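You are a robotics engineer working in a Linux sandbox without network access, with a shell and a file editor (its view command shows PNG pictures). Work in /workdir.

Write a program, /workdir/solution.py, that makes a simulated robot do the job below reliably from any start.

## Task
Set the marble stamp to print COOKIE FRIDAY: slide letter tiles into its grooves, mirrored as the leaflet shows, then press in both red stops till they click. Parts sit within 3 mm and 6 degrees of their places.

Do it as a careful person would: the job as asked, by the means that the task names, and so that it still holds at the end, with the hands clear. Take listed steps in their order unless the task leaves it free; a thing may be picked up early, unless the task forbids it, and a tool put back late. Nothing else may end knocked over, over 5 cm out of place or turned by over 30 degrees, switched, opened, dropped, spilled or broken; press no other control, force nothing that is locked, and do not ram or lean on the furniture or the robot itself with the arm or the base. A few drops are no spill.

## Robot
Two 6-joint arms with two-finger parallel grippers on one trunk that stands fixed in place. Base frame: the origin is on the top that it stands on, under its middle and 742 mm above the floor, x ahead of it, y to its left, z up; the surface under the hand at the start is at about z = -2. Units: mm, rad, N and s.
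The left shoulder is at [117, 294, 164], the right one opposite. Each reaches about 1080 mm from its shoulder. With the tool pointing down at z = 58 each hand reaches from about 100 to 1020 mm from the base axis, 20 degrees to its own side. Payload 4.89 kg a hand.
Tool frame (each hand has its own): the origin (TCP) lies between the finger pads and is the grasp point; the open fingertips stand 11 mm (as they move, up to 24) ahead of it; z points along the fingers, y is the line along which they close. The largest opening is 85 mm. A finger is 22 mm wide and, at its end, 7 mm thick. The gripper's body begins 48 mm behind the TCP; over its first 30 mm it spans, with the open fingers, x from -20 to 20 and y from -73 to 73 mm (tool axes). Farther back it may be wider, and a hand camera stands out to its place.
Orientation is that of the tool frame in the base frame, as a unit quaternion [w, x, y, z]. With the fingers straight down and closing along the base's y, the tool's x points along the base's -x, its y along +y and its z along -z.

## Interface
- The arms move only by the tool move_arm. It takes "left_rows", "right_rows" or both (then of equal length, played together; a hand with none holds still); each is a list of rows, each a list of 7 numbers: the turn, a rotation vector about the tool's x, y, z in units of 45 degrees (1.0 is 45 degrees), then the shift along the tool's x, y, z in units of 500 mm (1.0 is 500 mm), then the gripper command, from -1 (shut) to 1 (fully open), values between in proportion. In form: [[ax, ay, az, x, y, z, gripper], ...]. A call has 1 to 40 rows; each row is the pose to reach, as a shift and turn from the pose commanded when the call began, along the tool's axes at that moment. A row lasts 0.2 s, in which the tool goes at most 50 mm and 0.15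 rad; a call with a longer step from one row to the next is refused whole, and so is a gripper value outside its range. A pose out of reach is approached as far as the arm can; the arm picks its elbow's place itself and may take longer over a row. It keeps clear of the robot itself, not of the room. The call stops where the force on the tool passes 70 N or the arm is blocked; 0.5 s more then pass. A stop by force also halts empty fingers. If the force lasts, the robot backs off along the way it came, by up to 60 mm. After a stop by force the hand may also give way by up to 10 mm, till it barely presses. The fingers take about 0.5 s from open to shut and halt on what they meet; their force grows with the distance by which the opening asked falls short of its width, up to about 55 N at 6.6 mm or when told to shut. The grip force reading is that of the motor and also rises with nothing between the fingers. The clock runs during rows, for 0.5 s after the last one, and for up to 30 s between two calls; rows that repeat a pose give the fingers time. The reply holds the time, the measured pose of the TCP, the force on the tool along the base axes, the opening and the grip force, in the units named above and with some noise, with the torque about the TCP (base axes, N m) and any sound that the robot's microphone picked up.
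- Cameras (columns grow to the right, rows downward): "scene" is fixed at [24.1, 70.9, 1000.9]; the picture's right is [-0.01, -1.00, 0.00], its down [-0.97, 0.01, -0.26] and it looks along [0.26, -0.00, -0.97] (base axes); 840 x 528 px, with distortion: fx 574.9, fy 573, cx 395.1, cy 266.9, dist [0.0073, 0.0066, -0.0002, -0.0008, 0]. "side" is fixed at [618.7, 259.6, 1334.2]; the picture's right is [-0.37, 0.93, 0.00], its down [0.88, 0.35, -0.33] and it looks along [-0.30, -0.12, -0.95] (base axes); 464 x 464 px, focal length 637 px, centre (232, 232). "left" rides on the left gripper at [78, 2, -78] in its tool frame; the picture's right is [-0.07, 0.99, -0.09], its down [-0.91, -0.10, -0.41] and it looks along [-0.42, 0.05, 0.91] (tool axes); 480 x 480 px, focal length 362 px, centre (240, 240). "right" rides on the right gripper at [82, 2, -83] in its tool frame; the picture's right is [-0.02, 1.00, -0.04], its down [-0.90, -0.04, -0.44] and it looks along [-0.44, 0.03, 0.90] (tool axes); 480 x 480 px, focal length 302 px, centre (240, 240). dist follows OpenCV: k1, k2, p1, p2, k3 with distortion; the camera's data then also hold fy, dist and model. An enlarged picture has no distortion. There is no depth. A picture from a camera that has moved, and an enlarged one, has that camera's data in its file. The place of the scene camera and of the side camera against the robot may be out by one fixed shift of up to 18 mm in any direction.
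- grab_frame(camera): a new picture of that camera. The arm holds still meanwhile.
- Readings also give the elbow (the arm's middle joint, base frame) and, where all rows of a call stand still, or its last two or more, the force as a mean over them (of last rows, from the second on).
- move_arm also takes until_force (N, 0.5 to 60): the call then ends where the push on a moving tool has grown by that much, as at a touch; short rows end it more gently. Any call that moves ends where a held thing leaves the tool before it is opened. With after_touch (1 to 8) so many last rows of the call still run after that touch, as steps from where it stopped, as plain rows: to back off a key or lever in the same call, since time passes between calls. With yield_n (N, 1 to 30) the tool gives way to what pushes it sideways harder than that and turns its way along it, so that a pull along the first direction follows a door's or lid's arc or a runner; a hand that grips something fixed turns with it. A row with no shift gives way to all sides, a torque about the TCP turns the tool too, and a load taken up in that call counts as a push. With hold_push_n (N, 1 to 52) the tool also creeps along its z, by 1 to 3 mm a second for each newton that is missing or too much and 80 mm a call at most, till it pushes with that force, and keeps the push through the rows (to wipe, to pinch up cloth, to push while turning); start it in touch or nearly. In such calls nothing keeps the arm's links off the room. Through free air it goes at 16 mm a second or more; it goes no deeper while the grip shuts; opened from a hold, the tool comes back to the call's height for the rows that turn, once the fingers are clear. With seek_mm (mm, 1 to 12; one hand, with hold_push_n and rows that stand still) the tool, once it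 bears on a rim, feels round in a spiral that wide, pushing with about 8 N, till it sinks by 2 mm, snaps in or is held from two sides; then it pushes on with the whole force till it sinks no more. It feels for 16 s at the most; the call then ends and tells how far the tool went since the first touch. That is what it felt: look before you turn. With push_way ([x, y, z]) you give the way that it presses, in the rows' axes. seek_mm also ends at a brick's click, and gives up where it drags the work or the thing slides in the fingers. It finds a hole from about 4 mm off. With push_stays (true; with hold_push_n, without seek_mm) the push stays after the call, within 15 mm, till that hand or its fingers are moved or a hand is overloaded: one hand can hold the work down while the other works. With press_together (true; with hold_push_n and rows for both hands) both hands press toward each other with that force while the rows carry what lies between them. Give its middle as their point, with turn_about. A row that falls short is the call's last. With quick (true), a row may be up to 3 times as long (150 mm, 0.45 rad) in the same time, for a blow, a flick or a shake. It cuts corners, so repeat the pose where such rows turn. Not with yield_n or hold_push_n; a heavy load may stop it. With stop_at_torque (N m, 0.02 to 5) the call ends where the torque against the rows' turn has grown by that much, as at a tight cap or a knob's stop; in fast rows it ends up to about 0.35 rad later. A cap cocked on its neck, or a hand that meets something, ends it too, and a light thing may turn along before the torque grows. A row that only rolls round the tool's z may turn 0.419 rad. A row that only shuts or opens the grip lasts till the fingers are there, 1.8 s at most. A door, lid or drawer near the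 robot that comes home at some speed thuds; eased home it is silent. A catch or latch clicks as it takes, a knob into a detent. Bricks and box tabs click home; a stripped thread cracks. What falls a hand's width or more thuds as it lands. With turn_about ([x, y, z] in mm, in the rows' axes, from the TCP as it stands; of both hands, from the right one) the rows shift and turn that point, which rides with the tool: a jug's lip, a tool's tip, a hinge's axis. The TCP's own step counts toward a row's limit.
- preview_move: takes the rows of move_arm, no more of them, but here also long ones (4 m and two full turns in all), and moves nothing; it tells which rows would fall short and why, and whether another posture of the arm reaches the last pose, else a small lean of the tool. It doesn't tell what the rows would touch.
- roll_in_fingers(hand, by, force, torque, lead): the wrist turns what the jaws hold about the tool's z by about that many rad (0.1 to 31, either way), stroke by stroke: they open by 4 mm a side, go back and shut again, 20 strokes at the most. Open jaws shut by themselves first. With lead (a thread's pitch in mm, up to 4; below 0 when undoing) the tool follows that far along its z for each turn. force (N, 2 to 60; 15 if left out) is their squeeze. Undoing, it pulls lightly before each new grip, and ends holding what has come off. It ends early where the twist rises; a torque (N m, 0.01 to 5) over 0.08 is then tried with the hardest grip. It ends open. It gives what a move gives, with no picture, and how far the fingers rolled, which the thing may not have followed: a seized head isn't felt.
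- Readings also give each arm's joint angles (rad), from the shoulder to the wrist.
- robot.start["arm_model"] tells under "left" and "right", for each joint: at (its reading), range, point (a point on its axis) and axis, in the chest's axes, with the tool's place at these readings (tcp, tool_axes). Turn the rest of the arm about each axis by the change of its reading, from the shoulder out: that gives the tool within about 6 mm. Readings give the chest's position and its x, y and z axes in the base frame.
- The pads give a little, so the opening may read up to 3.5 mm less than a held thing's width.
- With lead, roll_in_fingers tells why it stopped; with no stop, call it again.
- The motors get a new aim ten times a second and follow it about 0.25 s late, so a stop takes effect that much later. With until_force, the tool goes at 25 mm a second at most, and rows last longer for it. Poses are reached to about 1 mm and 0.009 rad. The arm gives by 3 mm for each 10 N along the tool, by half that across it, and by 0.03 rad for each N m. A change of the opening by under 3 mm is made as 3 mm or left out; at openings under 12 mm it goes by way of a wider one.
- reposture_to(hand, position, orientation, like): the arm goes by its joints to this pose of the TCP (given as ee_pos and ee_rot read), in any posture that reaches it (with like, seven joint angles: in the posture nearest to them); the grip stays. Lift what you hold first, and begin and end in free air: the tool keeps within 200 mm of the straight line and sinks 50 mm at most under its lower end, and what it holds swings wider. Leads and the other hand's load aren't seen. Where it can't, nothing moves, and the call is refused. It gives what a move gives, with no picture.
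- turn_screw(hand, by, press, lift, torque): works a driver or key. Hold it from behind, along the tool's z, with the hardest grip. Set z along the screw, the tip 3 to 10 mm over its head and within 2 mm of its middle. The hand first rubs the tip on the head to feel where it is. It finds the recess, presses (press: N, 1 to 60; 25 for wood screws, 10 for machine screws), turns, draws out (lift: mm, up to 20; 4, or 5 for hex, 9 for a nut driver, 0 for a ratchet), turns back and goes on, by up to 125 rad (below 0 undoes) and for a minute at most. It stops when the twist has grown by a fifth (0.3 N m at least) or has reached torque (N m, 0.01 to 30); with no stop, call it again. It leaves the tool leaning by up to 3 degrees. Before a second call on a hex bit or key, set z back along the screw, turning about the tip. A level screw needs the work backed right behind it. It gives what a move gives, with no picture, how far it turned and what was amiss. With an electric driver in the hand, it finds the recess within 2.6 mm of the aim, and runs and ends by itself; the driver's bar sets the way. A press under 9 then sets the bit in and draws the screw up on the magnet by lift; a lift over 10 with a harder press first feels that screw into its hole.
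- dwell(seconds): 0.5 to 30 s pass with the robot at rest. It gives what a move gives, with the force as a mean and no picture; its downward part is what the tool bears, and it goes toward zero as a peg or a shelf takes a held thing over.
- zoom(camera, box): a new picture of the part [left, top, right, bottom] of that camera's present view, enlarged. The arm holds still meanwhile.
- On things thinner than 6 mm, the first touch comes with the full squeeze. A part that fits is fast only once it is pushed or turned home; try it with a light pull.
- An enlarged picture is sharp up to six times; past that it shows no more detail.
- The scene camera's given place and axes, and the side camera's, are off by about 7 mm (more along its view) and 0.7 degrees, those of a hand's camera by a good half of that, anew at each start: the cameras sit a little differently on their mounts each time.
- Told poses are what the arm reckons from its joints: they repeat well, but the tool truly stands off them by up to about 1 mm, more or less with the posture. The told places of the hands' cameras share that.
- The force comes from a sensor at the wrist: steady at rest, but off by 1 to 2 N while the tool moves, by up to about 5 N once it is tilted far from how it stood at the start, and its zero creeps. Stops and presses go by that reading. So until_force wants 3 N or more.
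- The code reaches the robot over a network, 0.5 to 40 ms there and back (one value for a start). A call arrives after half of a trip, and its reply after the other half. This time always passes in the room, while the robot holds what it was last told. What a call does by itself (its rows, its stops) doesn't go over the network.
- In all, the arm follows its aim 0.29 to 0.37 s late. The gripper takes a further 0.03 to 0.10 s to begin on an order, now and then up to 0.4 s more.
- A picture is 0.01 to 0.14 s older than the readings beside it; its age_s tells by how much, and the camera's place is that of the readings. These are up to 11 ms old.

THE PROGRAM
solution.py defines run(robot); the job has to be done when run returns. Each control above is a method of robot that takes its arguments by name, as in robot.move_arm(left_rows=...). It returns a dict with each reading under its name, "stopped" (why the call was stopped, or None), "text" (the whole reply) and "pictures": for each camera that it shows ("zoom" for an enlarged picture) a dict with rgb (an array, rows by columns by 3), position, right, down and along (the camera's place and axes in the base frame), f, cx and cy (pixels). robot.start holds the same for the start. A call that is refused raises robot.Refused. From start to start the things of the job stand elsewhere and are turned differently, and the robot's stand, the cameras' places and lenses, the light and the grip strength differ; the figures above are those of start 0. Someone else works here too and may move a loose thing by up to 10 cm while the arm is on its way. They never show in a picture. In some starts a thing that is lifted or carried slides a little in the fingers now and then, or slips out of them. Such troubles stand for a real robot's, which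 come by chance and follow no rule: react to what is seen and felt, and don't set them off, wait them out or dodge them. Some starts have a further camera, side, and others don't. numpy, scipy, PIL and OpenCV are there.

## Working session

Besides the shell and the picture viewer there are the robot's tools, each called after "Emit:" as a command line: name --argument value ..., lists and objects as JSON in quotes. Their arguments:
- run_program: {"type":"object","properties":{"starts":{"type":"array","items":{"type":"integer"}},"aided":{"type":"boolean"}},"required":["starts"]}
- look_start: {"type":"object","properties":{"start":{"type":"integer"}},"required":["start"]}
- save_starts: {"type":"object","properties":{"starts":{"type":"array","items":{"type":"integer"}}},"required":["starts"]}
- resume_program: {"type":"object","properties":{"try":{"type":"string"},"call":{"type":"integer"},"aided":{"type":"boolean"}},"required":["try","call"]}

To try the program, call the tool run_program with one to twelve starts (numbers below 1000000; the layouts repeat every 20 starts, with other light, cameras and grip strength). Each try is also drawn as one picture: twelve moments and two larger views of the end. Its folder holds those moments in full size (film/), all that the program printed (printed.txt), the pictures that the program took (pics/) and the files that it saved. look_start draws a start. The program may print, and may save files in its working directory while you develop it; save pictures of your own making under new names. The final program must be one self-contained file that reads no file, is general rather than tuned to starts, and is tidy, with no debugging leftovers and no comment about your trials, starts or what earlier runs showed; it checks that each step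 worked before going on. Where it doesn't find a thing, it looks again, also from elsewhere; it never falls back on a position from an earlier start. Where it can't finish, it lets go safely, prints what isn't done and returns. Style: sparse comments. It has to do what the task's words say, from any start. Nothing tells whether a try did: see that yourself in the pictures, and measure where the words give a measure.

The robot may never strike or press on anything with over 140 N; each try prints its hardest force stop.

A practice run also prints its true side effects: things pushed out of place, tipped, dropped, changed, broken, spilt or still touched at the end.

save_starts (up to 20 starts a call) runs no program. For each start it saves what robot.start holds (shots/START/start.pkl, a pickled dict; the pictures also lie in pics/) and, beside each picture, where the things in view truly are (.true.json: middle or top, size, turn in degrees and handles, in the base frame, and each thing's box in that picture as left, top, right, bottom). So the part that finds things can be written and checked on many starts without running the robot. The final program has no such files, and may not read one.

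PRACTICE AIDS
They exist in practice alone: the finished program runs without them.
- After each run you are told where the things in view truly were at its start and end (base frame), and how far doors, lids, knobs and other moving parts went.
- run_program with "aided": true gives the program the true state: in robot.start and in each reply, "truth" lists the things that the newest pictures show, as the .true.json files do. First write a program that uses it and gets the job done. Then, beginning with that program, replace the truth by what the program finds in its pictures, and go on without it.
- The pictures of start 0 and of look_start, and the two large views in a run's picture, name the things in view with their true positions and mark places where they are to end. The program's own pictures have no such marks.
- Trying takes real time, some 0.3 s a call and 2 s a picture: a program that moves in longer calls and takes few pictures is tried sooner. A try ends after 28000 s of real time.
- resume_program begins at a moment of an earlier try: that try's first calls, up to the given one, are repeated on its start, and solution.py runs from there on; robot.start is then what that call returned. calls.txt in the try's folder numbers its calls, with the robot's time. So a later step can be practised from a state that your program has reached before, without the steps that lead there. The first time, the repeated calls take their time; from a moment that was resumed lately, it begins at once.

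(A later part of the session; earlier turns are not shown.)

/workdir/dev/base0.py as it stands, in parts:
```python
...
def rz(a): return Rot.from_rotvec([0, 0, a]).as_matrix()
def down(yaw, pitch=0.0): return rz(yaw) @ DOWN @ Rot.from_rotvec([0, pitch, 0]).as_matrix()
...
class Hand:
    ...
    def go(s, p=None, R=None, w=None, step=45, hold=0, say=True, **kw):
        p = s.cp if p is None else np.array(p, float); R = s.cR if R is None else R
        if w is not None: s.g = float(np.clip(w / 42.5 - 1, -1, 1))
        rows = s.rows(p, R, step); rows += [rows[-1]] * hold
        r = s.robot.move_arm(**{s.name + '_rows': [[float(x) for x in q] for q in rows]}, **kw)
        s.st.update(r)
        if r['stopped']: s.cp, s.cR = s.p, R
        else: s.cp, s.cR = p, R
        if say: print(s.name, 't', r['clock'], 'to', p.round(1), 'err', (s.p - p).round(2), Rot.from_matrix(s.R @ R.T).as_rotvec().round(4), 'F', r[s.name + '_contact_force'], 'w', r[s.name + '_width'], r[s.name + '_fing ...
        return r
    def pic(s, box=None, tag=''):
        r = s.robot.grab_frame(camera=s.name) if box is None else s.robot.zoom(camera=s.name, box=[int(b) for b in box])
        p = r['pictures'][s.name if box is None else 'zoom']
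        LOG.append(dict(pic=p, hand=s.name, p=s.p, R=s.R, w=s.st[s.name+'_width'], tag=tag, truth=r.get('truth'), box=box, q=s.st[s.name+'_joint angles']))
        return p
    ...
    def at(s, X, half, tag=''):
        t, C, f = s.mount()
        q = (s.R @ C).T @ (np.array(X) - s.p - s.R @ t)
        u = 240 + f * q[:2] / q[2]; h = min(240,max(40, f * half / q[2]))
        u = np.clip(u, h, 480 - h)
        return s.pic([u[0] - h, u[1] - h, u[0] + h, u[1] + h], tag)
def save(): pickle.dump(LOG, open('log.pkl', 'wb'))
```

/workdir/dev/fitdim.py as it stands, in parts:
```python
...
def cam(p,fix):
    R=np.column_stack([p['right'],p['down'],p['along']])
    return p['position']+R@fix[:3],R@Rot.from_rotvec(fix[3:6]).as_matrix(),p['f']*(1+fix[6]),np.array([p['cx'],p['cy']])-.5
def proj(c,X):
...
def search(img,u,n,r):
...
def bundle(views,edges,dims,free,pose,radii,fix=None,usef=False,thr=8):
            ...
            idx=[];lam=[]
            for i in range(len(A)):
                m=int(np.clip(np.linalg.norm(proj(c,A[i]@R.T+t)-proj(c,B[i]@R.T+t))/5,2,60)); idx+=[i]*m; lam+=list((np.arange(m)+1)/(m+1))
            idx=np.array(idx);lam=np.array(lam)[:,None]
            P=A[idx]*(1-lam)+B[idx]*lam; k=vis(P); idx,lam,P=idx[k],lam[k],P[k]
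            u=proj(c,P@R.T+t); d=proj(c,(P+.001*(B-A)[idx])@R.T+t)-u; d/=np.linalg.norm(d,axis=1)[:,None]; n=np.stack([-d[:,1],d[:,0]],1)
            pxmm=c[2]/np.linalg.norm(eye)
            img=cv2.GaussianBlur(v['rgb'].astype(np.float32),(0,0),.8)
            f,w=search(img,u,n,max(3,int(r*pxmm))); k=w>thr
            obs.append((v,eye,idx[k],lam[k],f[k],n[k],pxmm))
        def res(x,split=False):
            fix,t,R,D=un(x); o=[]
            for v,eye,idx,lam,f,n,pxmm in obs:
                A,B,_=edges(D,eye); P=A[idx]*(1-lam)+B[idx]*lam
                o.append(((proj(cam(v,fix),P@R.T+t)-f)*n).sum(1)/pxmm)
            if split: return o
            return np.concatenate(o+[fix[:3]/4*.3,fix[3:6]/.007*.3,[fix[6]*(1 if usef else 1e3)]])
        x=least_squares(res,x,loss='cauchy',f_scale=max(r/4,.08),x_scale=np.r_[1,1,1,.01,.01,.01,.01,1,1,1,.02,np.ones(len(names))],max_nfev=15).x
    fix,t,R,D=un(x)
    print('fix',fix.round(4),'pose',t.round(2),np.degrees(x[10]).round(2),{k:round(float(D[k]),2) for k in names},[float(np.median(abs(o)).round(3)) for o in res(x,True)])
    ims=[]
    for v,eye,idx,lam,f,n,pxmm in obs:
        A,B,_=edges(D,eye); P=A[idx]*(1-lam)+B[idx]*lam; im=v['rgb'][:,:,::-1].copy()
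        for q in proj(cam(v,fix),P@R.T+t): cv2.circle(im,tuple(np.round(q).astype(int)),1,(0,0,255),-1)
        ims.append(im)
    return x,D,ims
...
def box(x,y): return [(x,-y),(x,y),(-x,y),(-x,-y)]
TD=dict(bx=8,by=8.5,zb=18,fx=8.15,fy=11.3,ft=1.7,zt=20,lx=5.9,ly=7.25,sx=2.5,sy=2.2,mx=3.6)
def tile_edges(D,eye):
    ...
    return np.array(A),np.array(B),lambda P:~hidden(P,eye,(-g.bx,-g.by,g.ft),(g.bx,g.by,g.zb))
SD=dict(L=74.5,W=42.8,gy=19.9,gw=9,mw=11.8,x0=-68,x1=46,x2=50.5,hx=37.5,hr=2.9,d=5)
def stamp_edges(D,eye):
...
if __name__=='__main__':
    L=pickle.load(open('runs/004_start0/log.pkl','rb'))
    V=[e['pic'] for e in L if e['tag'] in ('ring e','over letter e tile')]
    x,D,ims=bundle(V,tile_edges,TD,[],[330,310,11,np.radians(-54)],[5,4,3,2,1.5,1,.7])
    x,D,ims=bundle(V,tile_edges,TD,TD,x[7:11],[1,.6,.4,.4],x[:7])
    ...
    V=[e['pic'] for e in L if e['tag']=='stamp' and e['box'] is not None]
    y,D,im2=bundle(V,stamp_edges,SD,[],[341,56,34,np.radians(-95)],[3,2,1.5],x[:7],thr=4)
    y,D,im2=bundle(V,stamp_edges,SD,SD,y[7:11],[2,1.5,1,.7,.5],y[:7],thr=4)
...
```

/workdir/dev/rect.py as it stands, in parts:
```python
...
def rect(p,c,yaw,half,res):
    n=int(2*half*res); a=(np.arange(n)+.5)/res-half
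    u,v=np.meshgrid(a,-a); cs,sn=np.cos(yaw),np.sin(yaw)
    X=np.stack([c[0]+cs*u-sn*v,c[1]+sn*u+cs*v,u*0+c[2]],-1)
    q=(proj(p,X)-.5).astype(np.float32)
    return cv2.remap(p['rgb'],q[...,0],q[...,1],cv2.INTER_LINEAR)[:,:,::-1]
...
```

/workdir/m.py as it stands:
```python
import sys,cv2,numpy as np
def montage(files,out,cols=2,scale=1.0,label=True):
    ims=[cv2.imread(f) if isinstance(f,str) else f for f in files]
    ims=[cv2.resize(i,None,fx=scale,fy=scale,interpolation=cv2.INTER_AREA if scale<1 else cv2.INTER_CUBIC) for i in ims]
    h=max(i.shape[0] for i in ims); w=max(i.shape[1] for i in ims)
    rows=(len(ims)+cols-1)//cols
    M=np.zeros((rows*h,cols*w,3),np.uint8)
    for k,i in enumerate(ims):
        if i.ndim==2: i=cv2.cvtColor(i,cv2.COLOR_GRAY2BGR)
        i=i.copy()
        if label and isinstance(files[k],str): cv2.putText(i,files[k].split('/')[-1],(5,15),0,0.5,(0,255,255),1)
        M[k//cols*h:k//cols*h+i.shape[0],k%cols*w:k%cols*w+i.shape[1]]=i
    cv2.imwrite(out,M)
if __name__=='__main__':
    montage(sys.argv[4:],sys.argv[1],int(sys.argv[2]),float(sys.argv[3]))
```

```bash
cd /workdir; python3 - <<'E'
s=open('dev/fitdim.py').read()
s=s.replace("""            f,w=search(img,u,n,max(3,int(r*pxmm))); k=w>thr
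""","""            if r>2.5:
                gx=cv2.Sobel(cv2.GaussianBlur(img,(0,0),2),-1,1,0);gy=cv2.Sobel(cv2.GaussianBlur(img,(0,0),2),-1,0,1)
                m=int(r*pxmm); S=np.zeros((2*m+1,2*m+1)); G=[np.pad(np.sqrt(np.linalg.norm(gx*np.cos(a)+gy*np.sin(a),axis=2)),m) for a in np.arange(8)*np.pi/8]
                for (a,b),nn in zip(u.round().astype(int),n):
                    if 0<=a<480 and 0<=b<480: S+=G[int(round(np.arctan2(nn[1],nn[0])/np.pi*8))%8][b:b+2*m+1,a:a+2*m+1]
                u=u+np.array(np.unravel_index(S.argmax(),S.shape))[::-1]-m
            f,w=search(img,u,n,max(3,int(min(r,1.5)*pxmm))); k=w>thr
""")
s=s.replace("[fix[:3]/4*.3,fix[3:6]/.007*.3,[fix[6]*(1 if usef else 1e3)]])","[fix[:3]/4*.3,fix[3:6]/.007*.3,[fix[6]*(1 if usef else 1e4)]])")
i=s.index("        x=least_squares"); j=s.index("\n",i)
s=s[:i]+"""        for it in range(6):
            e=res(x); J=np.stack([(res(x+1e-5*d)-e)/1e-5 for d in np.eye(len(x))],1)
            w=1/(1+(e/max(r/4,.08))**2); w[-7:]=1
            x=x-np.linalg.solve((J.T*w)@J+1e-6*np.eye(len(x)),(J.T*w)@e)"""+s[j:]
s=s.replace("[5,4,3,2,1.5,1,.7]","[6,4,3,1,.7]").replace("[3,2,1.5],x[:7]","[5,3,2,1.5],x[:7]")
s=s.replace("bx=8,by=8.5,zb=18,fx=8.15,fy=11.3,ft=1.7,zt=20,lx=5.9,ly=7.25","bx=8.2,by=8.7,zb=18,fx=8.3,fy=11.5,ft=2,zt=20,lx=6.05,ly=7.5").replace("L=74.5,W=42.8,gy=19.9,gw=9,mw=11.8,x0=-68,x1=46,x2=50.5,hx=37.5,hr=2.9,d=5","L=76.2,W=43.8,gy=20.4,gw=9.3,mw=12,x0=-69.3,x1=47.5,x2=52.5,hx=38.5,hr=3,d=5.7")
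open('dev/fitdim.py','w').write(s)
E
export OMP_NUM_THREADS=1; time python3 dev/fitdim.py
```

```text
fix [ 2.1366e+00 -6.7800e-01 -2.4655e+00 -4.2000e-03  8.0000e-04  3.4000e-03
 -0.0000e+00] pose [329.58 309.97   7.59] -54.16 {} [0.087, 0.082, 0.205, 0.297, 0.236, 0.341, 0.174]
fix [ 1.5629 -0.6114 -3.5422 -0.0067  0.005   0.0039 -0.    ] pose [329.58 309.93  10.48] -54.11 {'bx': 8.27, 'by': 8.84, 'zb': 14.89, 'fx': 8.55, 'fy': 11.58, 'ft': 1.06, 'zt': 18.34, 'lx': 6.09, 'ly': 7.53, 'sx': 2.57, 'sy': 2.17, 'mx': 3.69} [0.029, 0.031, 0.192, 0.077, 0.085, 0.063, 0.038]
fix [ 1.6126 -0.2564 -2.6133 -0.0062  0.005   0.0035 -0.0113] pose [329.59 309.92  11.77] -54.12 {'bx': 8.28, 'by': 8.83, 'zb': 14.26, 'fx': 8.6, 'fy': 11.64, 'ft': 0.29, 'zt': 17.73, 'lx': 6.09, 'ly': 7.52, 'sx': 2.57, 'sy': 2.16, 'mx': 3.69} [0.02, 0.025, 0.171, 0.075, 0.152, 0.21, 0.032]
fix [ 3.1782e+00  1.7385e+00 -4.9104e+00 -1.3000e-03 -3.5000e-03  2.8000e-03
  0.0000e+00] pose [340.39  56.53  34.05] -95.12 {} [0.141, 0.228, 0.176, 0.198, 0.193, 0.421, 0.161, 0.081]
fix [ 2.6788e+00  1.5741e+00 -5.6996e+00 -1.5000e-03 -9.0000e-04  2.6000e-03
 -0.0000e+00] pose [340.47  56.73  34.1 ] -95.12 {'L': 76.45, 'W': 43.89, 'gy': 20.41, 'gw': 9.75, 'mw': 12.18, 'x0': -69.62, 'x1': 48.46, 'x2': 53.44, 'hx': 39.73, 'hr': 3.16, 'd': 5.69} [0.093, 0.15, 0.09, 0.08, 0.076, 0.141, 0.058, 0.037]
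fix [ 2.8803e+00  1.5945e+00 -5.7085e+00 -1.4000e-03 -1.8000e-03  2.1000e-03
 -1.0000e-04] pose [340.46  56.72  34.2 ] -95.1 {'L': 76.43, 'W': 43.88, 'gy': 20.4, 'gw': 9.75, 'mw': 12.09, 'x0': -69.63, 'x1': 48.35, 'x2': 53.3, 'hx': 39.71, 'hr': 3.17, 'd': 5.75} [0.093, 0.145, 0.08, 0.04, 0.061, 0.147, 0.038, 0.026]
real	0m6.519s
user	0m6.184s
sys	0m0.285s
```

View /workdir/v/a.png

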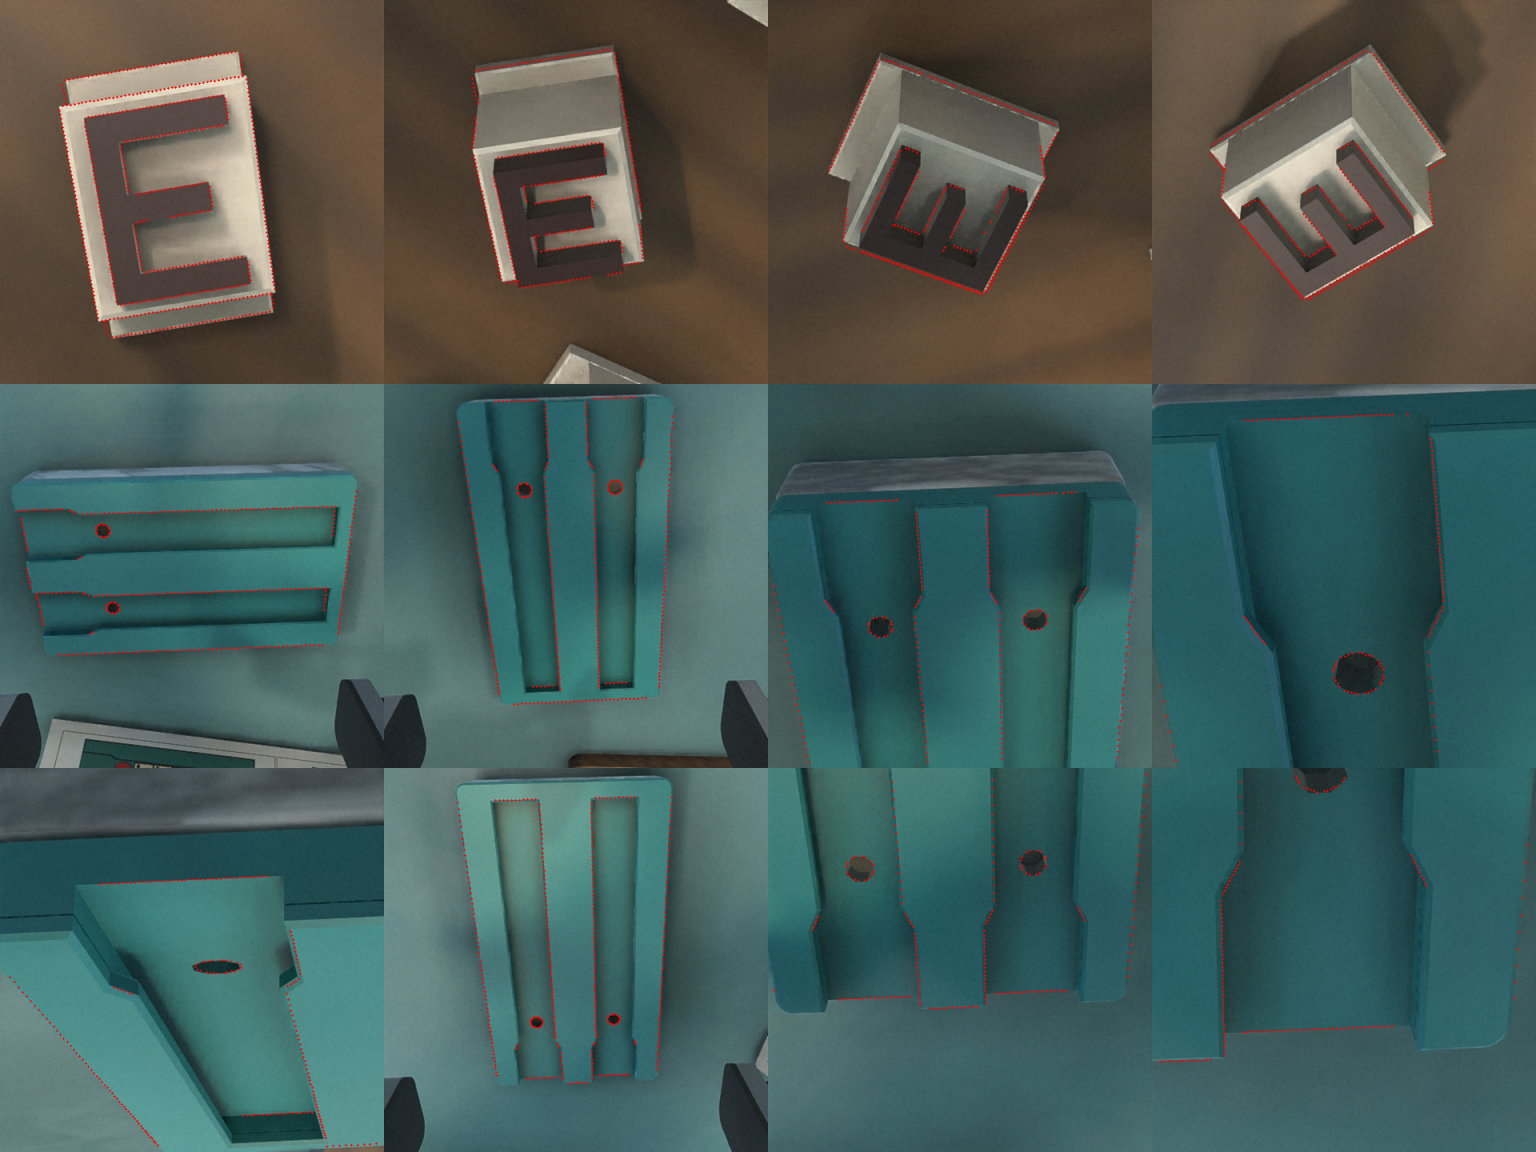

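```bash
cd /workdir; sed -i "s/r\['stopped'\], list(r.get('pictures',{})))/r['stopped'], {k: v for k, v in r.items() if k not in s.robot.start and 'allow' not in k})/" dev/base0.py; cat dev/base0.py > solution.py; cat >> solution.py <<'E'
def run(robot):
    st = dict(robot.start)
    L, R = Hand(robot, 'left', st), Hand(robot, 'right', st)
    S = np.array([340.47, 56.73, 34.1]); a = np.radians(-95.12)
    def sp(x, y, z): return S + rz(a) @ [x, y, z]
    def fine(H, p, Rm=None, **kw):
        H.go(p, Rm, say=False, hold=1); H.go(H.cp + (p - H.p), hold=2, **kw)
    def show(tag):
        R.go(R.cp + [0, 0, 40], hold=1); R.at(R.p + [0, 0, -22], 20, 'held ' + tag)
        R.go([330, -30, 200], down(0), say=False)
        L.go([330, 140, 260], down(-np.pi / 2, -0.5), w=85, say=False)
        L.go([330, 90, 215], down(-np.pi / 2, -1.1), hold=1, say=False); L.at(R.p + [0, 0, -20], 20, 'side ' + tag); L.pic(tag='hand')
        R.go(None, down(np.pi / 2), hold=1, say=False); L.at(R.p + [0, 0, -20], 20, 'front ' + tag); L.pic(tag='hand')
        L.go([330, 200, 300], down(-np.pi / 2, -0.5), say=False); L.go([444, 286, 470], down(0), say=False)
    R.go([558, -52, 330], say=False); L.go([444, 286, 470], w=30, say=False)
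    R.go([340, -50, 300], w=28, say=False); R.go([330, 200, 100], say=False)
    c = np.array([329.6, 309.95, 11]); y = np.radians(-54.1)
    g = c + rz(y) @ [4, 0, 8 + 24.3]
    fine(R, g + [0, 0, 25], down(y)); R.at(c + [0, 0, 10], 20, 'hover e')
    R.go(R.cp - [0, 0, 25], until_force=6); R.go(w=11, hold=3); R.at(c + [0, 0, 10], 20, 'grip e')
    show('e')
    R.go(sp(65 + 4, 20.4, 70), down(0), say=False)
    fine(R, sp(65 + 4, 20.4, 32.3 + 2), down(a)); R.at(sp(55, 10, 0), 42, 'mouth')
    R.go(R.cp - [0, 0, 6.5], until_force=6, hold=2)
    for k in range(4): R.go(R.cp - [0, 0, 0.5], hold=3)
    R.at(sp(55, 20, 0), 25, 'in')
    for k in range(4): R.go(R.cp + rz(a) @ [-6, 0, 0], step=3, hold=2)
    R.go(R.cp + rz(a) @ [-100, 0, 0], step=10, hold=2)
    for k in range(5): R.go(R.cp + rz(a) @ [-0.7, 0, 0], hold=3); print('x', ((R.p - S) @ rz(a)).round(2))
    R.go(w=28, hold=3); R.go(R.cp + [0, 0, 40]); R.go(sp(0, 0, 110), hold=1); R.at(S, 90, 'after')
    R.go([280, 280, 90], down(0), say=False)
    c = np.array([240.6, 318, 11]); y = np.radians(110)
    fine(R, c + [0, 0, 8 + 24.3 + 25], down(y)); R.at(c + [0, 0, 10], 20, 'hover s')
    R.go(R.cp - [0, 0, 25], until_force=6); R.go(w=9, hold=3)
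    for k in range(3): R.go(R.cp + [0, 0, 2], hold=2)
    show('s')
    fine(R, sp(39.72, -20.4, 32.3 + 2), down(a + np.pi)); R.at(sp(40, -10, 0), 42, 'hole')
    for k in range(14):
        R.go(R.cp - [0, 0, 1.5], hold=2)
        if st['right_contact_force'][2] > 45: break
    R.at(sp(40, -20, 0), 25, 'pressed')
    R.go(R.cp + [0, 0, max(0, st['right_contact_force'][2]) * .28], hold=2)
    R.go(w=28, hold=3); R.go(R.cp + [0, 0, 40]); R.at(sp(40, -20, 0), 25, 'after s')
    save()
    print('.' * 1500)
E
```

```text
(no output)
```

Emit:
run_program --starts '[0]' --aided true

```text
start 0: the program ran to its end; ended at 124 s after 89 calls; force stops 0; side effects: none; picture: runs/006_start0/film.png
truly, at the start (base frame, mm): letter e tile middle [330.0, 310.0, 21.0], turned -54.0 degrees; letter i tile middle [157.0, -238.0, 21.0], turned -11.0 degrees; letter k tile middle [276.0, 277.0, 21.0], turned -33.0 degrees; letter o tile middle [292.0, 324.0, 21.0], turned -6.0 degrees; letter o tile middle [223.0, 278.0, 21.0], turned 172.0 degrees; letter c tile middle [280.0, -274.0, 21.0], turned 71.0 degrees; letter y tile middle [308.0, -139.0, 21.0], turned -47.0 degrees; letter a tile middle [266.0, -146.0, 21.0], turned 105.0 degrees; letter d tile middle [366.0, 335.0, 21.0], turned 178.0 degrees; letter i tile middle [216.0, -272.0, 21.0], turned 104.0 degrees; letter r tile middle [291.0, 368.0, 21.0], turned -44.0 degrees; letter f tile middle [244.0, -216.0, 21.0], turned -131.0 degrees; red stop middle [241.0, 318.0, 18.0], turned -83.0 degrees; red stop middle [189.0, -195.0, 18.0], turned -103.0 degrees; cookie stamp leaflet middle [592.0, 115.0, 124.0], turned -108.0 degrees; marble cookie stamp middle [341.0, 56.0, 16.0],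 turned -95.0 degrees
truly, at the end (base frame, mm): letter e tile middle [366.0, 115.0, 38.0], turned -95.0 degrees; letter i tile middle [157.0, -238.0, 21.0], turned -11.0 degrees; letter k tile middle [276.0, 277.0, 21.0], turned -33.0 degrees; letter o tile middle [292.0, 324.0, 21.0], turned -6.0 degrees; letter o tile middle [223.0, 278.0, 21.0], turned 172.0 degrees; letter c tile middle [280.0, -274.0, 21.0], turned 71.0 degrees; letter y tile middle [308.0, -139.0, 21.0], turned -47.0 degrees; letter a tile middle [266.0, -146.0, 21.0], turned 105.0 degrees; letter d tile middle [366.0, 335.0, 21.0], turned 178.0 degrees; letter i tile middle [216.0, -272.0, 21.0], turned 104.0 degrees; letter r tile middle [291.0, 368.0, 21.0], turned -44.0 degrees; letter f tile middle [244.0, -216.0, 21.0], turned -131.0 degrees; red stop middle [316.0, 19.0, 35.0], turned -109.0 degrees; red stop middle [189.0, -195.0, 18.0], turned -103.0 degrees; marble cookie stamp middle [340.0, 56.0, 16.0], turned -95.0 degrees; letter u tile middle [197.0, -142.0, 21.0], turned -99.0 degrees
0.0, -0.04], 'right_mean force': [-7.74, -5.29, 24.14]}
right t 118.7 to [317.2  19.   49. ] err [-0.91 -0.38 11.1 ] [0.0001 0.0028 0.0059] F [-8.8, -6.5, 29.3] w 15.7 39.9 None {'left_mean force': [-0.15, 0.03, 0.01], 'right_mean force': [-8.76, -6.61, 29.24]}
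right t 119.9 to [317.2  19.   47.5] err [-0.81 -0.38 12.6 ] [0.0001 0.0028 0.0059] F [-9.1, -7.4, 32.0] w 15.7 40.8 None {'left_mean force': [-0.12, 0.02, -0.03], 'right_mean force': [-9.26, -7.16, 31.92]}
right t 121.2 to [317.2  19.   56.5] err [-0.91 -0.48  3.64] [0.0001 0.0028 0.0059] F [-5.3, -2.7, 11.1] w 15.7 40.4 None {'left_mean force': [-0.1, 0.0, -0.02], 'right_mean force': [-5.3, -2.83, 11.83]}
right t 123.3 to [317.2  19.   56.5] err [-1.01 -0.48  3.64] [0.     0.     0.0059] F [0.2, 0.0, 0.1] w 28.4 0.1 None {'left_mean force': [-0.13, 0.01, -0.06], 'right_mean force': [0.31, 0.08, 0.14]}
right t 124.2 to [317.2  19.   96.5] err [-0.41 -0.58  0.04] [ 0.0028 -0.0001  0.0059] F [0.3, -0.1, -0.6] w 28.4 0.2 None {}
............................................................................................................................................................................................................................................................................................................................................................................................................................................................................................................................................................................................................................................................................................................................................................................................................................................................................................................................................................................................................................................................................................................................................................................................................................................................................................................................................................................................................................................................................................................................................................
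```

```bash
cd /workdir; grep '^right' runs/006_start0/printed.txt | sed -E "s/'left_mean force': \[[^]]*\],? ?//; s/(err \[[^]]*\]) \[[^]]*\]/\1/; s/^right //; s/'right_mean force'/m/; s/ +/ /g; s/F \[[^]]*\] (.*m:)/\1/" | cut -c1-200; python3 - <<'E'
import pickle,sys
from m import montage
L=pickle.load(open('runs/006_start0/log.pkl','rb'))
print([e['tag'] for e in L])
montage([e['pic']['rgb'][::-1,::-1,::-1] for k,e in enumerate(L) if k not in (0,1,13,15,4)],'v/a.png',5,0.75)
E
```

```text
t 10.3 to [332.4 307. 68.5] err [-0.69 -0.82 -0.3 ] w 28.4 0.2 None {m: [0.01, -0.66, -0.36]}
t 12.0 to [332.4 307. 43.5] err [ 0.11 -0.12 0.1 ] F [0.2, 0.2, -0.1] w 28.4 0.1 None {}
t 13.7 to [332.4 307. 43.5] err [ 0.11 -0.12 0.2 ] w 17.7 39.3 None {m: [0.41, 0.17, 0.25]}
t 14.8 to [332.4 307. 83.5] err [ 0.11 -0.22 0.5 ] F [-0.2, -0.3, -0.5] w 17.7 38.8 None {}
t 37.8 to [354.5 -13.9 68.2] err [0.34 0.23 0.4 ] w 17.7 38.8 None {m: [0.04, -0.48, 0.42]}
t 39.1 to [354.5 -13.9 61.7] err [-0.06 0.23 0.3 ] w 17.7 39.3 None {m: [-0.06, -0.1, -0.03]}
t 40.6 to [354.5 -13.9 61.2] err [-0.06 -0.07 -0. ] w 17.7 39.2 None {m: [-0.41, 0.14, -0.08]}
t 42.1 to [354.5 -13.9 60.7] err [-0.06 -0.07 0.5 ] w 17.7 38.9 None {m: [-0.46, 0.14, -0.12]}
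t 43.6 to [354.5 -13.9 60.2] err [ 0.04 -0.07 0.5 ] w 17.7 38.9 None {m: [-0.51, 0.02, 1.48]}
t 45.1 to [354.5 -13.9 59.7] err [ 0.04 -0.07 1. ] w 17.7 38.8 None {m: [-0.37, 0.21, 1.88]}
t 46.8 to [355. -8. 59.7] err [ 0. -0.25 0.9 ] w 17.7 38.8 None {m: [-0.33, -1.5, 2.81]}
t 48.4 to [355.5 -2. 59.7] err [-0.23 -0.72 0.7 ] w 17.7 38.9 None {m: [0.51, -1.64, 2.45]}
t 50.1 to [356.1 4. 59.7] err [-0.37 -0.5 0.9 ] w 17.7 39.2 None {m: [0.37, -1.88, 3.28]}
t 51.8 to [356.6 10. 59.7] err [-0.4 -0.27 0.8 ] w 17.7 39.1 None {m: [0.55, -1.97, 3.46]}
t 54.9 to [365.5 109.6 59.7] err [-0.33 -0.17 0.6 ] w 17.7 38.8 None {m: [0.35, -1.54, 3.27]}
t 56.4 to [365.6 110.3 59.7] err [-0.49 0.13 0.6 ] w 17.7 39.1 None {m: [0.58, -0.95, 0.62]}
t 57.8 to [365.7 111. 59.7] err [-0.55 -0.57 0.6 ] w 17.7 39.1 None {m: [0.36, -0.71, 0.14]}
t 59.3 to [365.7 111.7 59.7] err [-0.62 -0.17 0.6 ] w 17.7 38.8 None {m: [0.44, -0.94, 0.17]}
t 60.8 to [365.8 112.4 59.7] err [-0.68 -0.56 0.6 ] w 17.7 39.1 None {m: [-0.09, -3.27, 0.64]}
t 62.3 to [365.8 113.1 59.7] err [-0.74 -1.26 0.6 ] w 17.7 39.3 None {m: [-0.1, -3.64, 0.73]}
t 64.0 to [365.8 113.1 59.7] err [-0.84 -0.66 0.5 ] w 28.4 0.0 None {m: [0.12, -0.93, -0.04]}
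t 64.8 to [365.8 113.1 99.7] err [-0.64 -0.36 -0. ] F [0.0, 0.1, -0.7] w 28.4 0.0 None {}
t 66.1 to [340.5 56.7 144.1] err [-0.37 0.17 0.2 ] F [0.4, 0.1, -0.6] w 28.4 0.0 None {}
t 74.2 to [241.1 317.9 68.4] err [-0.9 0.2 -0.1] w 28.4 0.1 None {m: [0.1, -0.37, 0.12]}
t 75.9 to [241.1 317.9 43.4] err [-0.6 0.1 0.1] F [-0.5, 0.2, 0.1] w 28.4 0.1 None {}
t 77.5 to [241.1 317.9 43.4] err [-0.6 0.1 0.2] w 15.7 40.0 None {m: [-0.11, -0.1, 0.37]}
t 78.8 to [241.1 317.9 45.4] err [-0.5 -0.2 0.1] w 15.7 40.3 None {m: [-0.13, -0.22, -0.1]}
t 80.1 to [241.1 317.9 47.4] err [-0.5 0. 0.1] w 15.7 40.3 None {m: [-0.41, -0.17, -0.17]}
t 81.4 to [241.1 317.9 49.4] err [-0.5 0. -0.1] w 15.7 40.3 None {m: [-0.35, 0.1, -0.43]}
t 82.5 to [241.1 317.9 89.4] err [-0.6 -0.4 -0.1] F [0.1, -0.1, -0.9] w 15.7 40.2 None {}
t 102.0 to [317.2 19. 68.5] err [-0.11 -0.08 -0.1 ] w 15.7 40.1 None {m: [0.37, 0.1, 0.07]}
t 103.3 to [317.2 19. 67. ] err [-0.21 -0.18 0.3 ] w 15.7 40.8 None {m: [0.1, 0.03, 0.14]}
t 104.5 to [317.2 19. 65.5] err [-0.21 -0.08 -0. ] w 15.7 40.5 None {m: [-0.03, -0.14, -0.19]}
t 105.8 to [317.2 19. 64. ] err [-0.21 -0.28 0.5 ] w 15.7 40.3 None {m: [0.16, -0.22, 0.13]}
t 107.1 to [317.2 19. 62.5] err [-0.51 -0.18 -0.3 ] w 15.7 40.2 None {m: [-1.67, -1.14, 0.31]}
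t 108.4 to [317.2 19. 61. ] err [-0.51 -0.38 0.2 ] w 15.7 40.0 None {m: [-0.94, -0.65, 0.33]}
t 109.7 to [317.2 19. 59.5] err [-0.51 -0.28 1.5 ] w 15.7 40.2 None {m: [-1.01, -1.02, 4.64]}
t 111.0 to [317.2 19. 58. ] err [-0.51 -0.18 2.9 ] w 15.7 40.9 None {m: [-1.6, -1.75, 7.56]}
t 112.2 to [317.2 19. 56.5] err [-1.01 -0.38 3.7 ] w 15.7 40.1 None {m: [-2.77, -2.81, 8.74], 'heard': 'snap'}
t 113.5 to [317.2 19. 55. ] err [-0.91 -0.48 5.2 ] w 15.7 40.4 None {m: [-5.45, -2.83, 13.63]}
t 114.8 to [317.2 19. 53.5] err [-0.91 -0.38 6.7 ] w 15.7 40.4 None {m: [-6.08, -3.45, 16.41]}
t 116.1 to [317.2 19. 52. ] err [-0.91 -0.38 8.2 ] w 15.7 39.9 None {m: [-7.16, -4.66, 21.55]}
t 117.4 to [317.2 19. 50.5] err [-0.91 -0.38 9.7 ] w 15.7 39.4 None {m: [-7.74, -5.29, 24.14]}
t 118.7 to [317.2 19. 49. ] err [-0.91 -0.38 11.1 ] w 15.7 39.9 None {m: [-8.76, -6.61, 29.24]}
t 119.9 to [317.2 19. 47.5] err [-0.81 -0.38 12.6 ] w 15.7 40.8 None {m: [-9.26, -7.16, 31.92]}
t 121.2 to [317.2 19. 56.5] err [-0.91 -0.48 3.64] w 15.7 40.4 None {m: [-5.3, -2.83, 11.83]}
t 123.3 to [317.2 19. 56.5] err [-1.01 -0.48 3.64] w 28.4 0.1 None {m: [0.31, 0.08, 0.14]}
t 124.2 to [317.2 19. 96.5] err [-0.41 -0.58 0.04] F [0.3, -0.1, -0.6] w 28.4 0.2 None {}
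['hover e', 'grip e', 'held e', 'side e', 'hand', 'front e', 'hand', 'mouth', 'in', 'after', 'hover s', 'held s', 'side s', 'hand', 'front s', 'hand', 'hole', 'pressed', 'after s']
```

View /workdir/v/a.png

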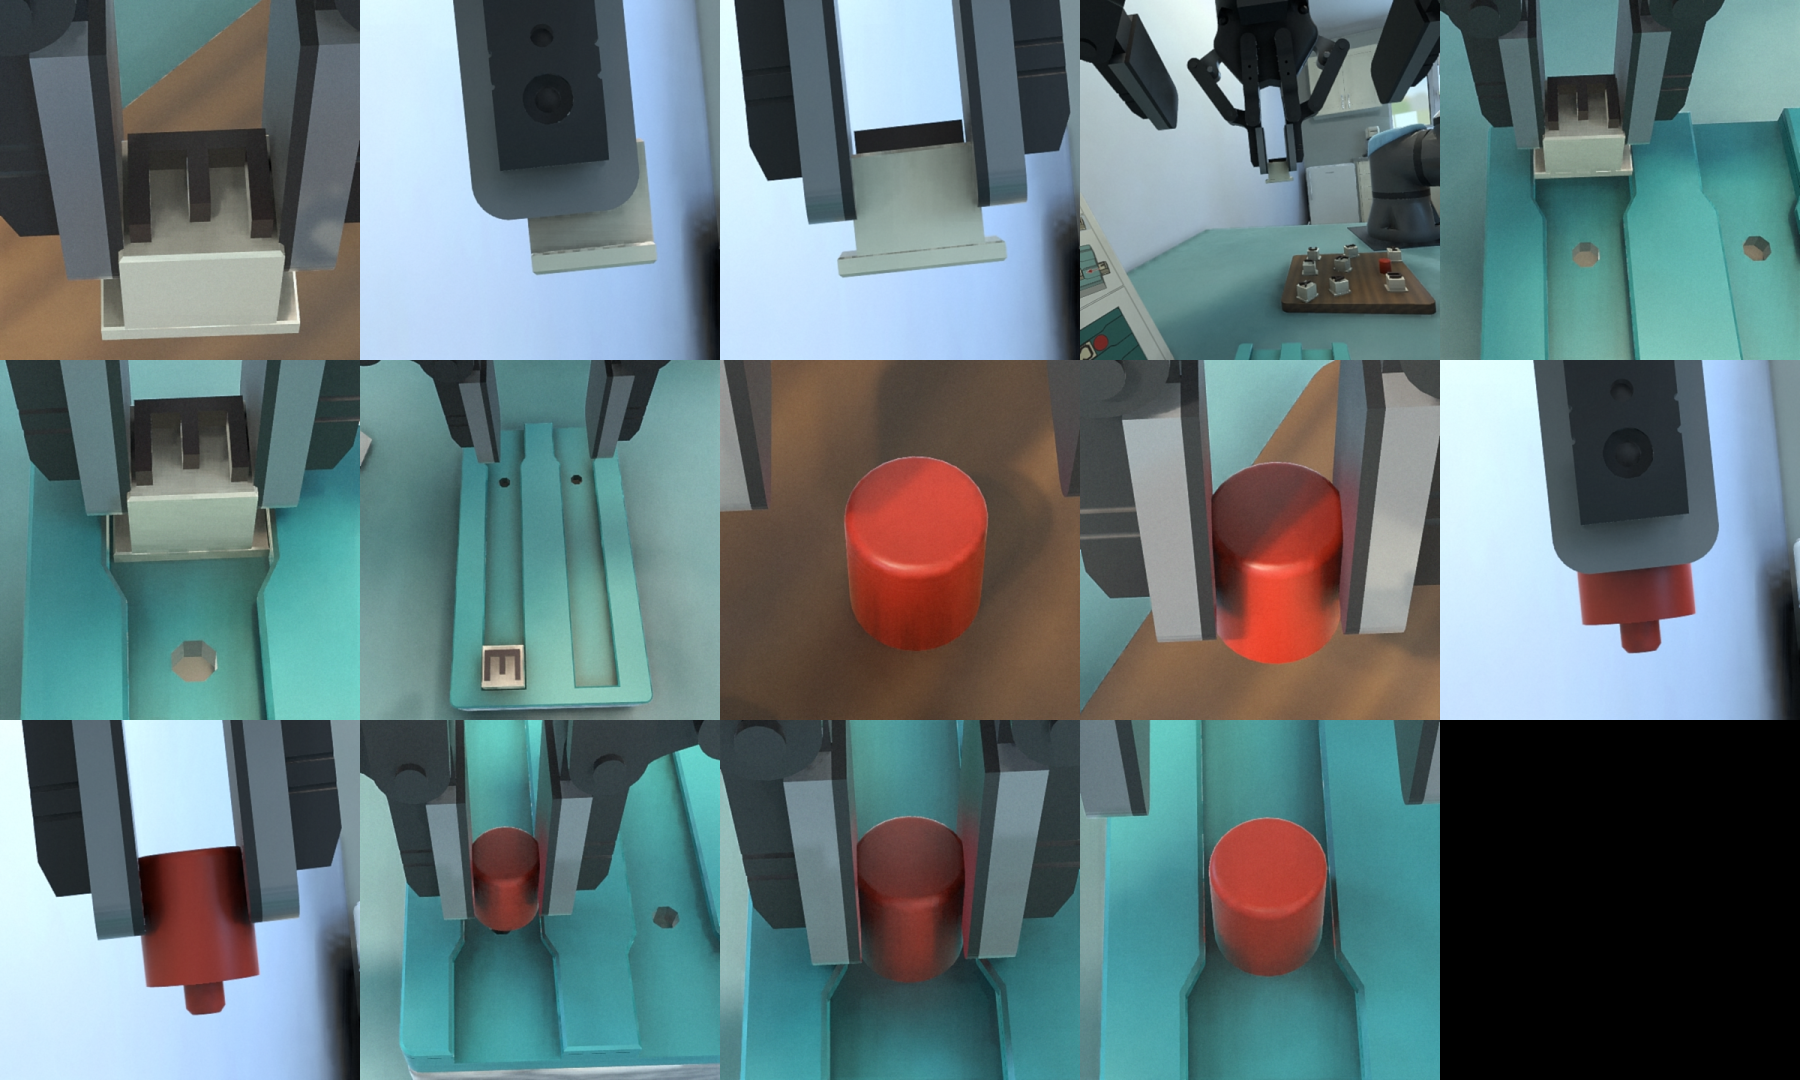

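```bash
cd /workdir; cat > dev/letters.py <<'E'
import sys; sys.path.insert(0,'dev')
from fitdim import *
import fitdim
from rect import rect
L=pickle.load(open('runs/004_start0/log.pkl','rb')); L6=pickle.load(open('runs/006_start0/log.pkl','rb'))
TD.update(ft=2.4,zb=16.6,bx=8.27,by=8.84,fx=8.35,fy=11.5,lx=6.09,ly=7.53)
V=[e['pic'] for e in L if e['tag'] in ('ring e','over letter e tile')]+[L6[0]['pic']]
x,D,ims=bundle(V,tile_edges,TD,[],[329.6,310,11,np.radians(-54)],[3,1,.7],np.array([2.68,1.57,-5.7,-.0015,-.0009,.0026,0]))
x,D,ims=bundle(V,tile_edges,TD,TD,x[7:11],[.6,.4,.4,.3],x[:7])
print({k:round(v/.9556,2) for k,v in D.items()})
for e in L:
    if e['tag'].startswith('over l'):
        n=e['tag'][5:]
        t=min([t for t in e['truth'] if t['name']==n],key=lambda t:np.linalg.norm(np.array(t['centre'][:2])-e['pic']['position'][:2]))
        yaw=np.radians(t['yaw'])
        for it in range(2):
            im=rect(e['pic'],[*t['centre'][:2],31],yaw,16,30); g=cv2.GaussianBlur(im.min(2),(0,0),2)
            th=cv2.threshold(g[300:660,300:660],0,255,cv2.THRESH_OTSU)[0]*.78
            m=(g>th).astype(np.uint8); c=max(cv2.findContours(m,0,1)[0],key=cv2.contourArea); r=cv2.minAreaRect(c)
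            yaw-=np.radians((r[2]+45)%90-45)
        hull=np.zeros_like(m); cv2.fillPoly(hull,[cv2.convexHull(c)],1); hull=cv2.erode(hull,np.ones((35,35)))
        cs,h=cv2.findContours(cv2.morphologyEx(hull*(1-m),cv2.MORPH_OPEN,np.ones((3,3))),cv2.RETR_CCOMP,1)
        k=D['bx']*2/.9556/min(r[1])*134/137.4
        cs=[c for c in cs if cv2.contourArea(c)>2000]
        P=np.vstack(cs)[:,0]; mid=(P.min(0)+P.max(0))/2
        print(n[7].upper(),((mid-r[0])*k).round(2),[((cv2.approxPolyDP(c,9,True)[:,0]-mid)*[k,-k]).round(1).tolist() for c in cs].__repr__().replace(' ',''))
E
OMP_NUM_THREADS=1 python3 dev/letters.py
python3 - <<'E'
import pickle,numpy as np,cv2
L=pickle.load(open('/workdir/runs/006_start0/log.pkl','rb'))
for e in L:
    if e['tag'] in('front s','side s'):
        im=e['pic']['rgb'].astype(int); m=((im[...,0]>im[...,2]+15)|((im.max(2)<25)&(e['tag']=='front s'))).astype(np.uint8)
        c=max(cv2.findContours(m,0,1)[0],key=cv2.contourArea)
        p=e['pic']; z=(np.array([330,-30,178])-p['position'])@p['along']
        print(e['tag'],z,(cv2.approxPolyDP(c,2.5,True)[:,0]*z/p['f']).round(1).tolist())
E
```

```text
fix [ 2.6868e+00  2.1440e-01 -4.2409e+00 -3.8000e-03 -1.7000e-03  1.9000e-03
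 -0.0000e+00] pose [329.54 310.01   9.68] -54.16 {} [0.041, 0.038, 0.2, 0.079, 0.163, 0.198, 0.046, 0.096]
fix [ 2.7573e+00 -7.6240e-01 -2.2067e+00 -3.6000e-03 -2.9000e-03  1.6000e-03
 -0.0000e+00] pose [329.54 310.     7.68] -54.15 {'bx': 8.3, 'by': 8.84, 'zb': 16.3, 'fx': 8.35, 'fy': 11.66, 'ft': 2.04, 'zt': 19.65, 'lx': 6.12, 'ly': 7.54, 'sx': 2.58, 'sy': 2.21, 'mx': 3.69} [0.009, 0.041, 0.163, 0.05, 0.201, 0.086, 0.055, 0.018]
{'bx': np.float64(8.69), 'by': np.float64(9.25), 'zb': np.float64(17.06), 'fx': np.float64(8.74), 'fy': np.float64(12.2), 'ft': np.float64(2.14), 'zt': np.float64(20.56), 'lx': np.float64(6.41), 'ly': np.float64(7.89), 'sx': np.float64(2.7), 'sy': np.float64(2.32), 'mx': np.float64(3.86)}
E [ 0.04 -0.45] [[[-6.2,7.6],[-6.2,5.2],[2.6,5.1],[2.2,2.9],[0.8,2.6],[1.2,2.2],[-0.0,1.6],[-3.3,1.2],[-3.9,0.8],[-3.7,-1.4],[2.4,-1.5],[2.7,-2.9],[2.0,-4.8],[-6.2,-5.8],[-6.2,-8.0],[6.3,-8.0],[6.3,7.5],[1.8,8.1],[-4.3,8.1]]]
K [ 0.14 -0.18] [[[-4.7,8.0],[-6.2,6.2],[0.6,0.6],[-0.3,1.0],[-0.2,-0.1],[-1.7,-2.1],[-1.2,-2.2],[-6.3,-6.4],[-4.6,-8.0],[2.3,-2.7],[3.3,-4.4],[3.6,-2.3],[3.7,-7.7],[6.2,-7.8],[6.2,7.7],[3.7,7.8],[3.6,2.4],[3.3,5.6],[2.8,3.8],[2.2,3.7],[-1.2,5.4]]]
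O [ 0.13 -0.02] [[[-3.0,7.7],[-6.3,4.8],[-6.3,-5.0],[-3.0,-7.9],[3.0,-7.9],[6.3,-5.0],[6.3,4.8],[3.0,7.7]],[[-2.0,5.4],[1.9,5.4],[3.7,3.9],[3.7,-4.0],[1.9,-5.6],[-1.9,-5.7],[-2.5,-5.2],[1.8,-5.4],[3.4,-3.9],[3.4,-2.8],[1.9,-4.3],[-0.3,-4.7],[-2.1,-4.3],[-3.7,-2.5],[-3.7,3.9]]]
D [-0.14  0.  ] [[[-1.7,7.8],[-6.2,3.8],[-6.2,-3.8],[-1.7,-7.8],[6.2,-7.6],[6.3,7.7]],[[-0.7,5.5],[2.2,5.6],[-0.5,5.4],[-1.1,4.7],[2.8,4.5],[3.2,4.1],[3.4,-5.4],[-0.7,-5.4],[-3.7,-2.8],[-3.6,2.9]]]
R [ 0.05 -0.38] [[[-3.1,7.6],[-6.3,4.6],[-6.3,1.1],[-3.7,-1.4],[-4.4,-4.4],[-6.2,-7.1],[-4.1,-8.1],[0.5,-1.9],[2.6,-1.8],[3.2,-5.0],[3.7,-2.0],[3.8,-8.0],[6.2,-8.0],[6.3,7.4],[3.9,8.1]],[[-3.7,3.6],[-1.9,5.2],[2.7,5.0],[2.5,2.8],[1.3,2.3],[-3.1,2.9]]]
T [ 0.05 -0.18] [[[-6.2,7.8],[-6.2,5.5],[-1.9,5.4],[-2.7,5.0],[-2.1,4.3],[-1.6,-0.1],[-1.2,1.8],[-1.2,-7.7],[1.3,-7.8],[1.5,5.3],[6.3,5.5],[6.4,7.7]]]
C [-0.27  0.02] [[[-2.8,7.9],[-6.5,4.5],[-4.7,3.0],[-1.7,5.6],[2.3,5.5],[3.9,4.0],[2.1,5.4],[-1.8,5.1],[1.4,4.9],[2.9,3.4],[3.9,0.3],[3.9,-1.8],[3.3,-2.3],[3.2,-4.1],[3.9,-3.4],[3.9,-3.9],[2.1,-5.5],[-1.7,-5.5],[-4.8,-2.8],[-6.5,-4.5],[-2.8,-7.7],[3.3,-7.7],[6.5,-4.8],[6.5,4.9],[3.3,7.8]]]
Y [0.05 0.21] [[[-4.5,7.9],[-6.4,6.6],[-1.3,-0.4],[-1.3,-7.8],[1.2,-7.8],[1.3,-0.4],[6.4,6.7],[4.3,7.9],[1.7,4.4],[-0.1,3.4]]]
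A [-0.11 -0.18] [[[-1.9,7.7],[-6.5,-7.2],[-4.1,-7.8],[-2.8,-4.0],[-3.0,-5.3],[-2.1,-4.3],[-0.8,-3.8],[1.7,-3.9],[3.1,-4.8],[4.2,-7.8],[6.5,-7.2],[2.0,7.7]],[[0.9,2.3],[1.6,0.2],[1.4,-1.3],[-0.8,-1.4],[-0.1,1.5]]]
I [-0.14 -0.2 ] [[[-3.6,7.8],[-3.7,5.6],[-1.3,5.4],[-2.2,5.2],[-1.7,-0.0],[-2.5,-5.3],[-2.1,-5.4],[-3.7,-5.5],[-3.7,-7.7],[3.8,-7.7],[3.8,-5.6],[1.4,-5.3],[1.5,5.5],[3.8,5.6],[3.8,7.7]]]
F [ 0.07 -0.09] [[[-6.3,7.7],[-6.2,5.4],[3.2,5.3],[2.8,5.1],[3.1,2.4],[2.7,2.0],[-3.7,1.1],[-3.8,-1.0],[3.6,-1.2],[3.7,-7.8],[6.2,-7.8],[6.3,7.7]]]
L [ 0.11 -0.84] [[[6.3,6.9],[3.6,6.7],[3.6,-3.3],[2.7,-5.7],[-5.5,-6.1],[-6.4,-6.6],[-6.3,-8.8],[6.3,-8.8]],[[5.8,8.3],[2.7,8.9],[-3.9,8.7],[-5.4,8.2]]]
U [0.16 0.11] [[[-6.2,7.7],[-6.2,-4.9],[-3.1,-7.7],[2.9,-7.7],[6.2,-4.8],[6.2,7.6],[3.7,7.6],[3.6,-4.0],[1.9,-5.6],[0.3,-5.6],[-2.0,-5.6],[-3.8,-3.9],[-3.8,7.6]]]
side s 224.26044999999996 [[29.7, 13.2], [24.9, 13.3], [24.5, 12.9], [24.4, 10.1], [23.5, 9.3], [19.9, 9.6], [19.2, 10.5], [19.5, 13.3], [19.2, 13.9], [14.4, 14.7], [15.1, 21.4], [26.4, 20.1], [30.4, 20.2]]
front s 224.37136 [[22.9, 9.1], [19.6, 9.3], [18.6, 10.3], [19.0, 13.3], [18.7, 13.7], [13.8, 14.7], [14.7, 20.5], [15.2, 21.5], [16.0, 21.8], [16.4, 22.7], [16.1, 23.2], [15.5, 22.6], [15.5, 24.4], [15.2, 21.7], [15.1, 22.8], [15.9, 31.0], [16.0, 30.3], [16.3, 30.4], [16.5, 31.9], [16.6, 31.6], [16.8, 31.9], [19.2, 31.9], [29.7, 30.6], [30.4, 30.0], [29.4, 21.7], [28.9, 22.3], [28.5, 21.1], [29.7, 19.6], [29.2, 13.0], [24.2, 13.0], [23.7, 9.8]]
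```

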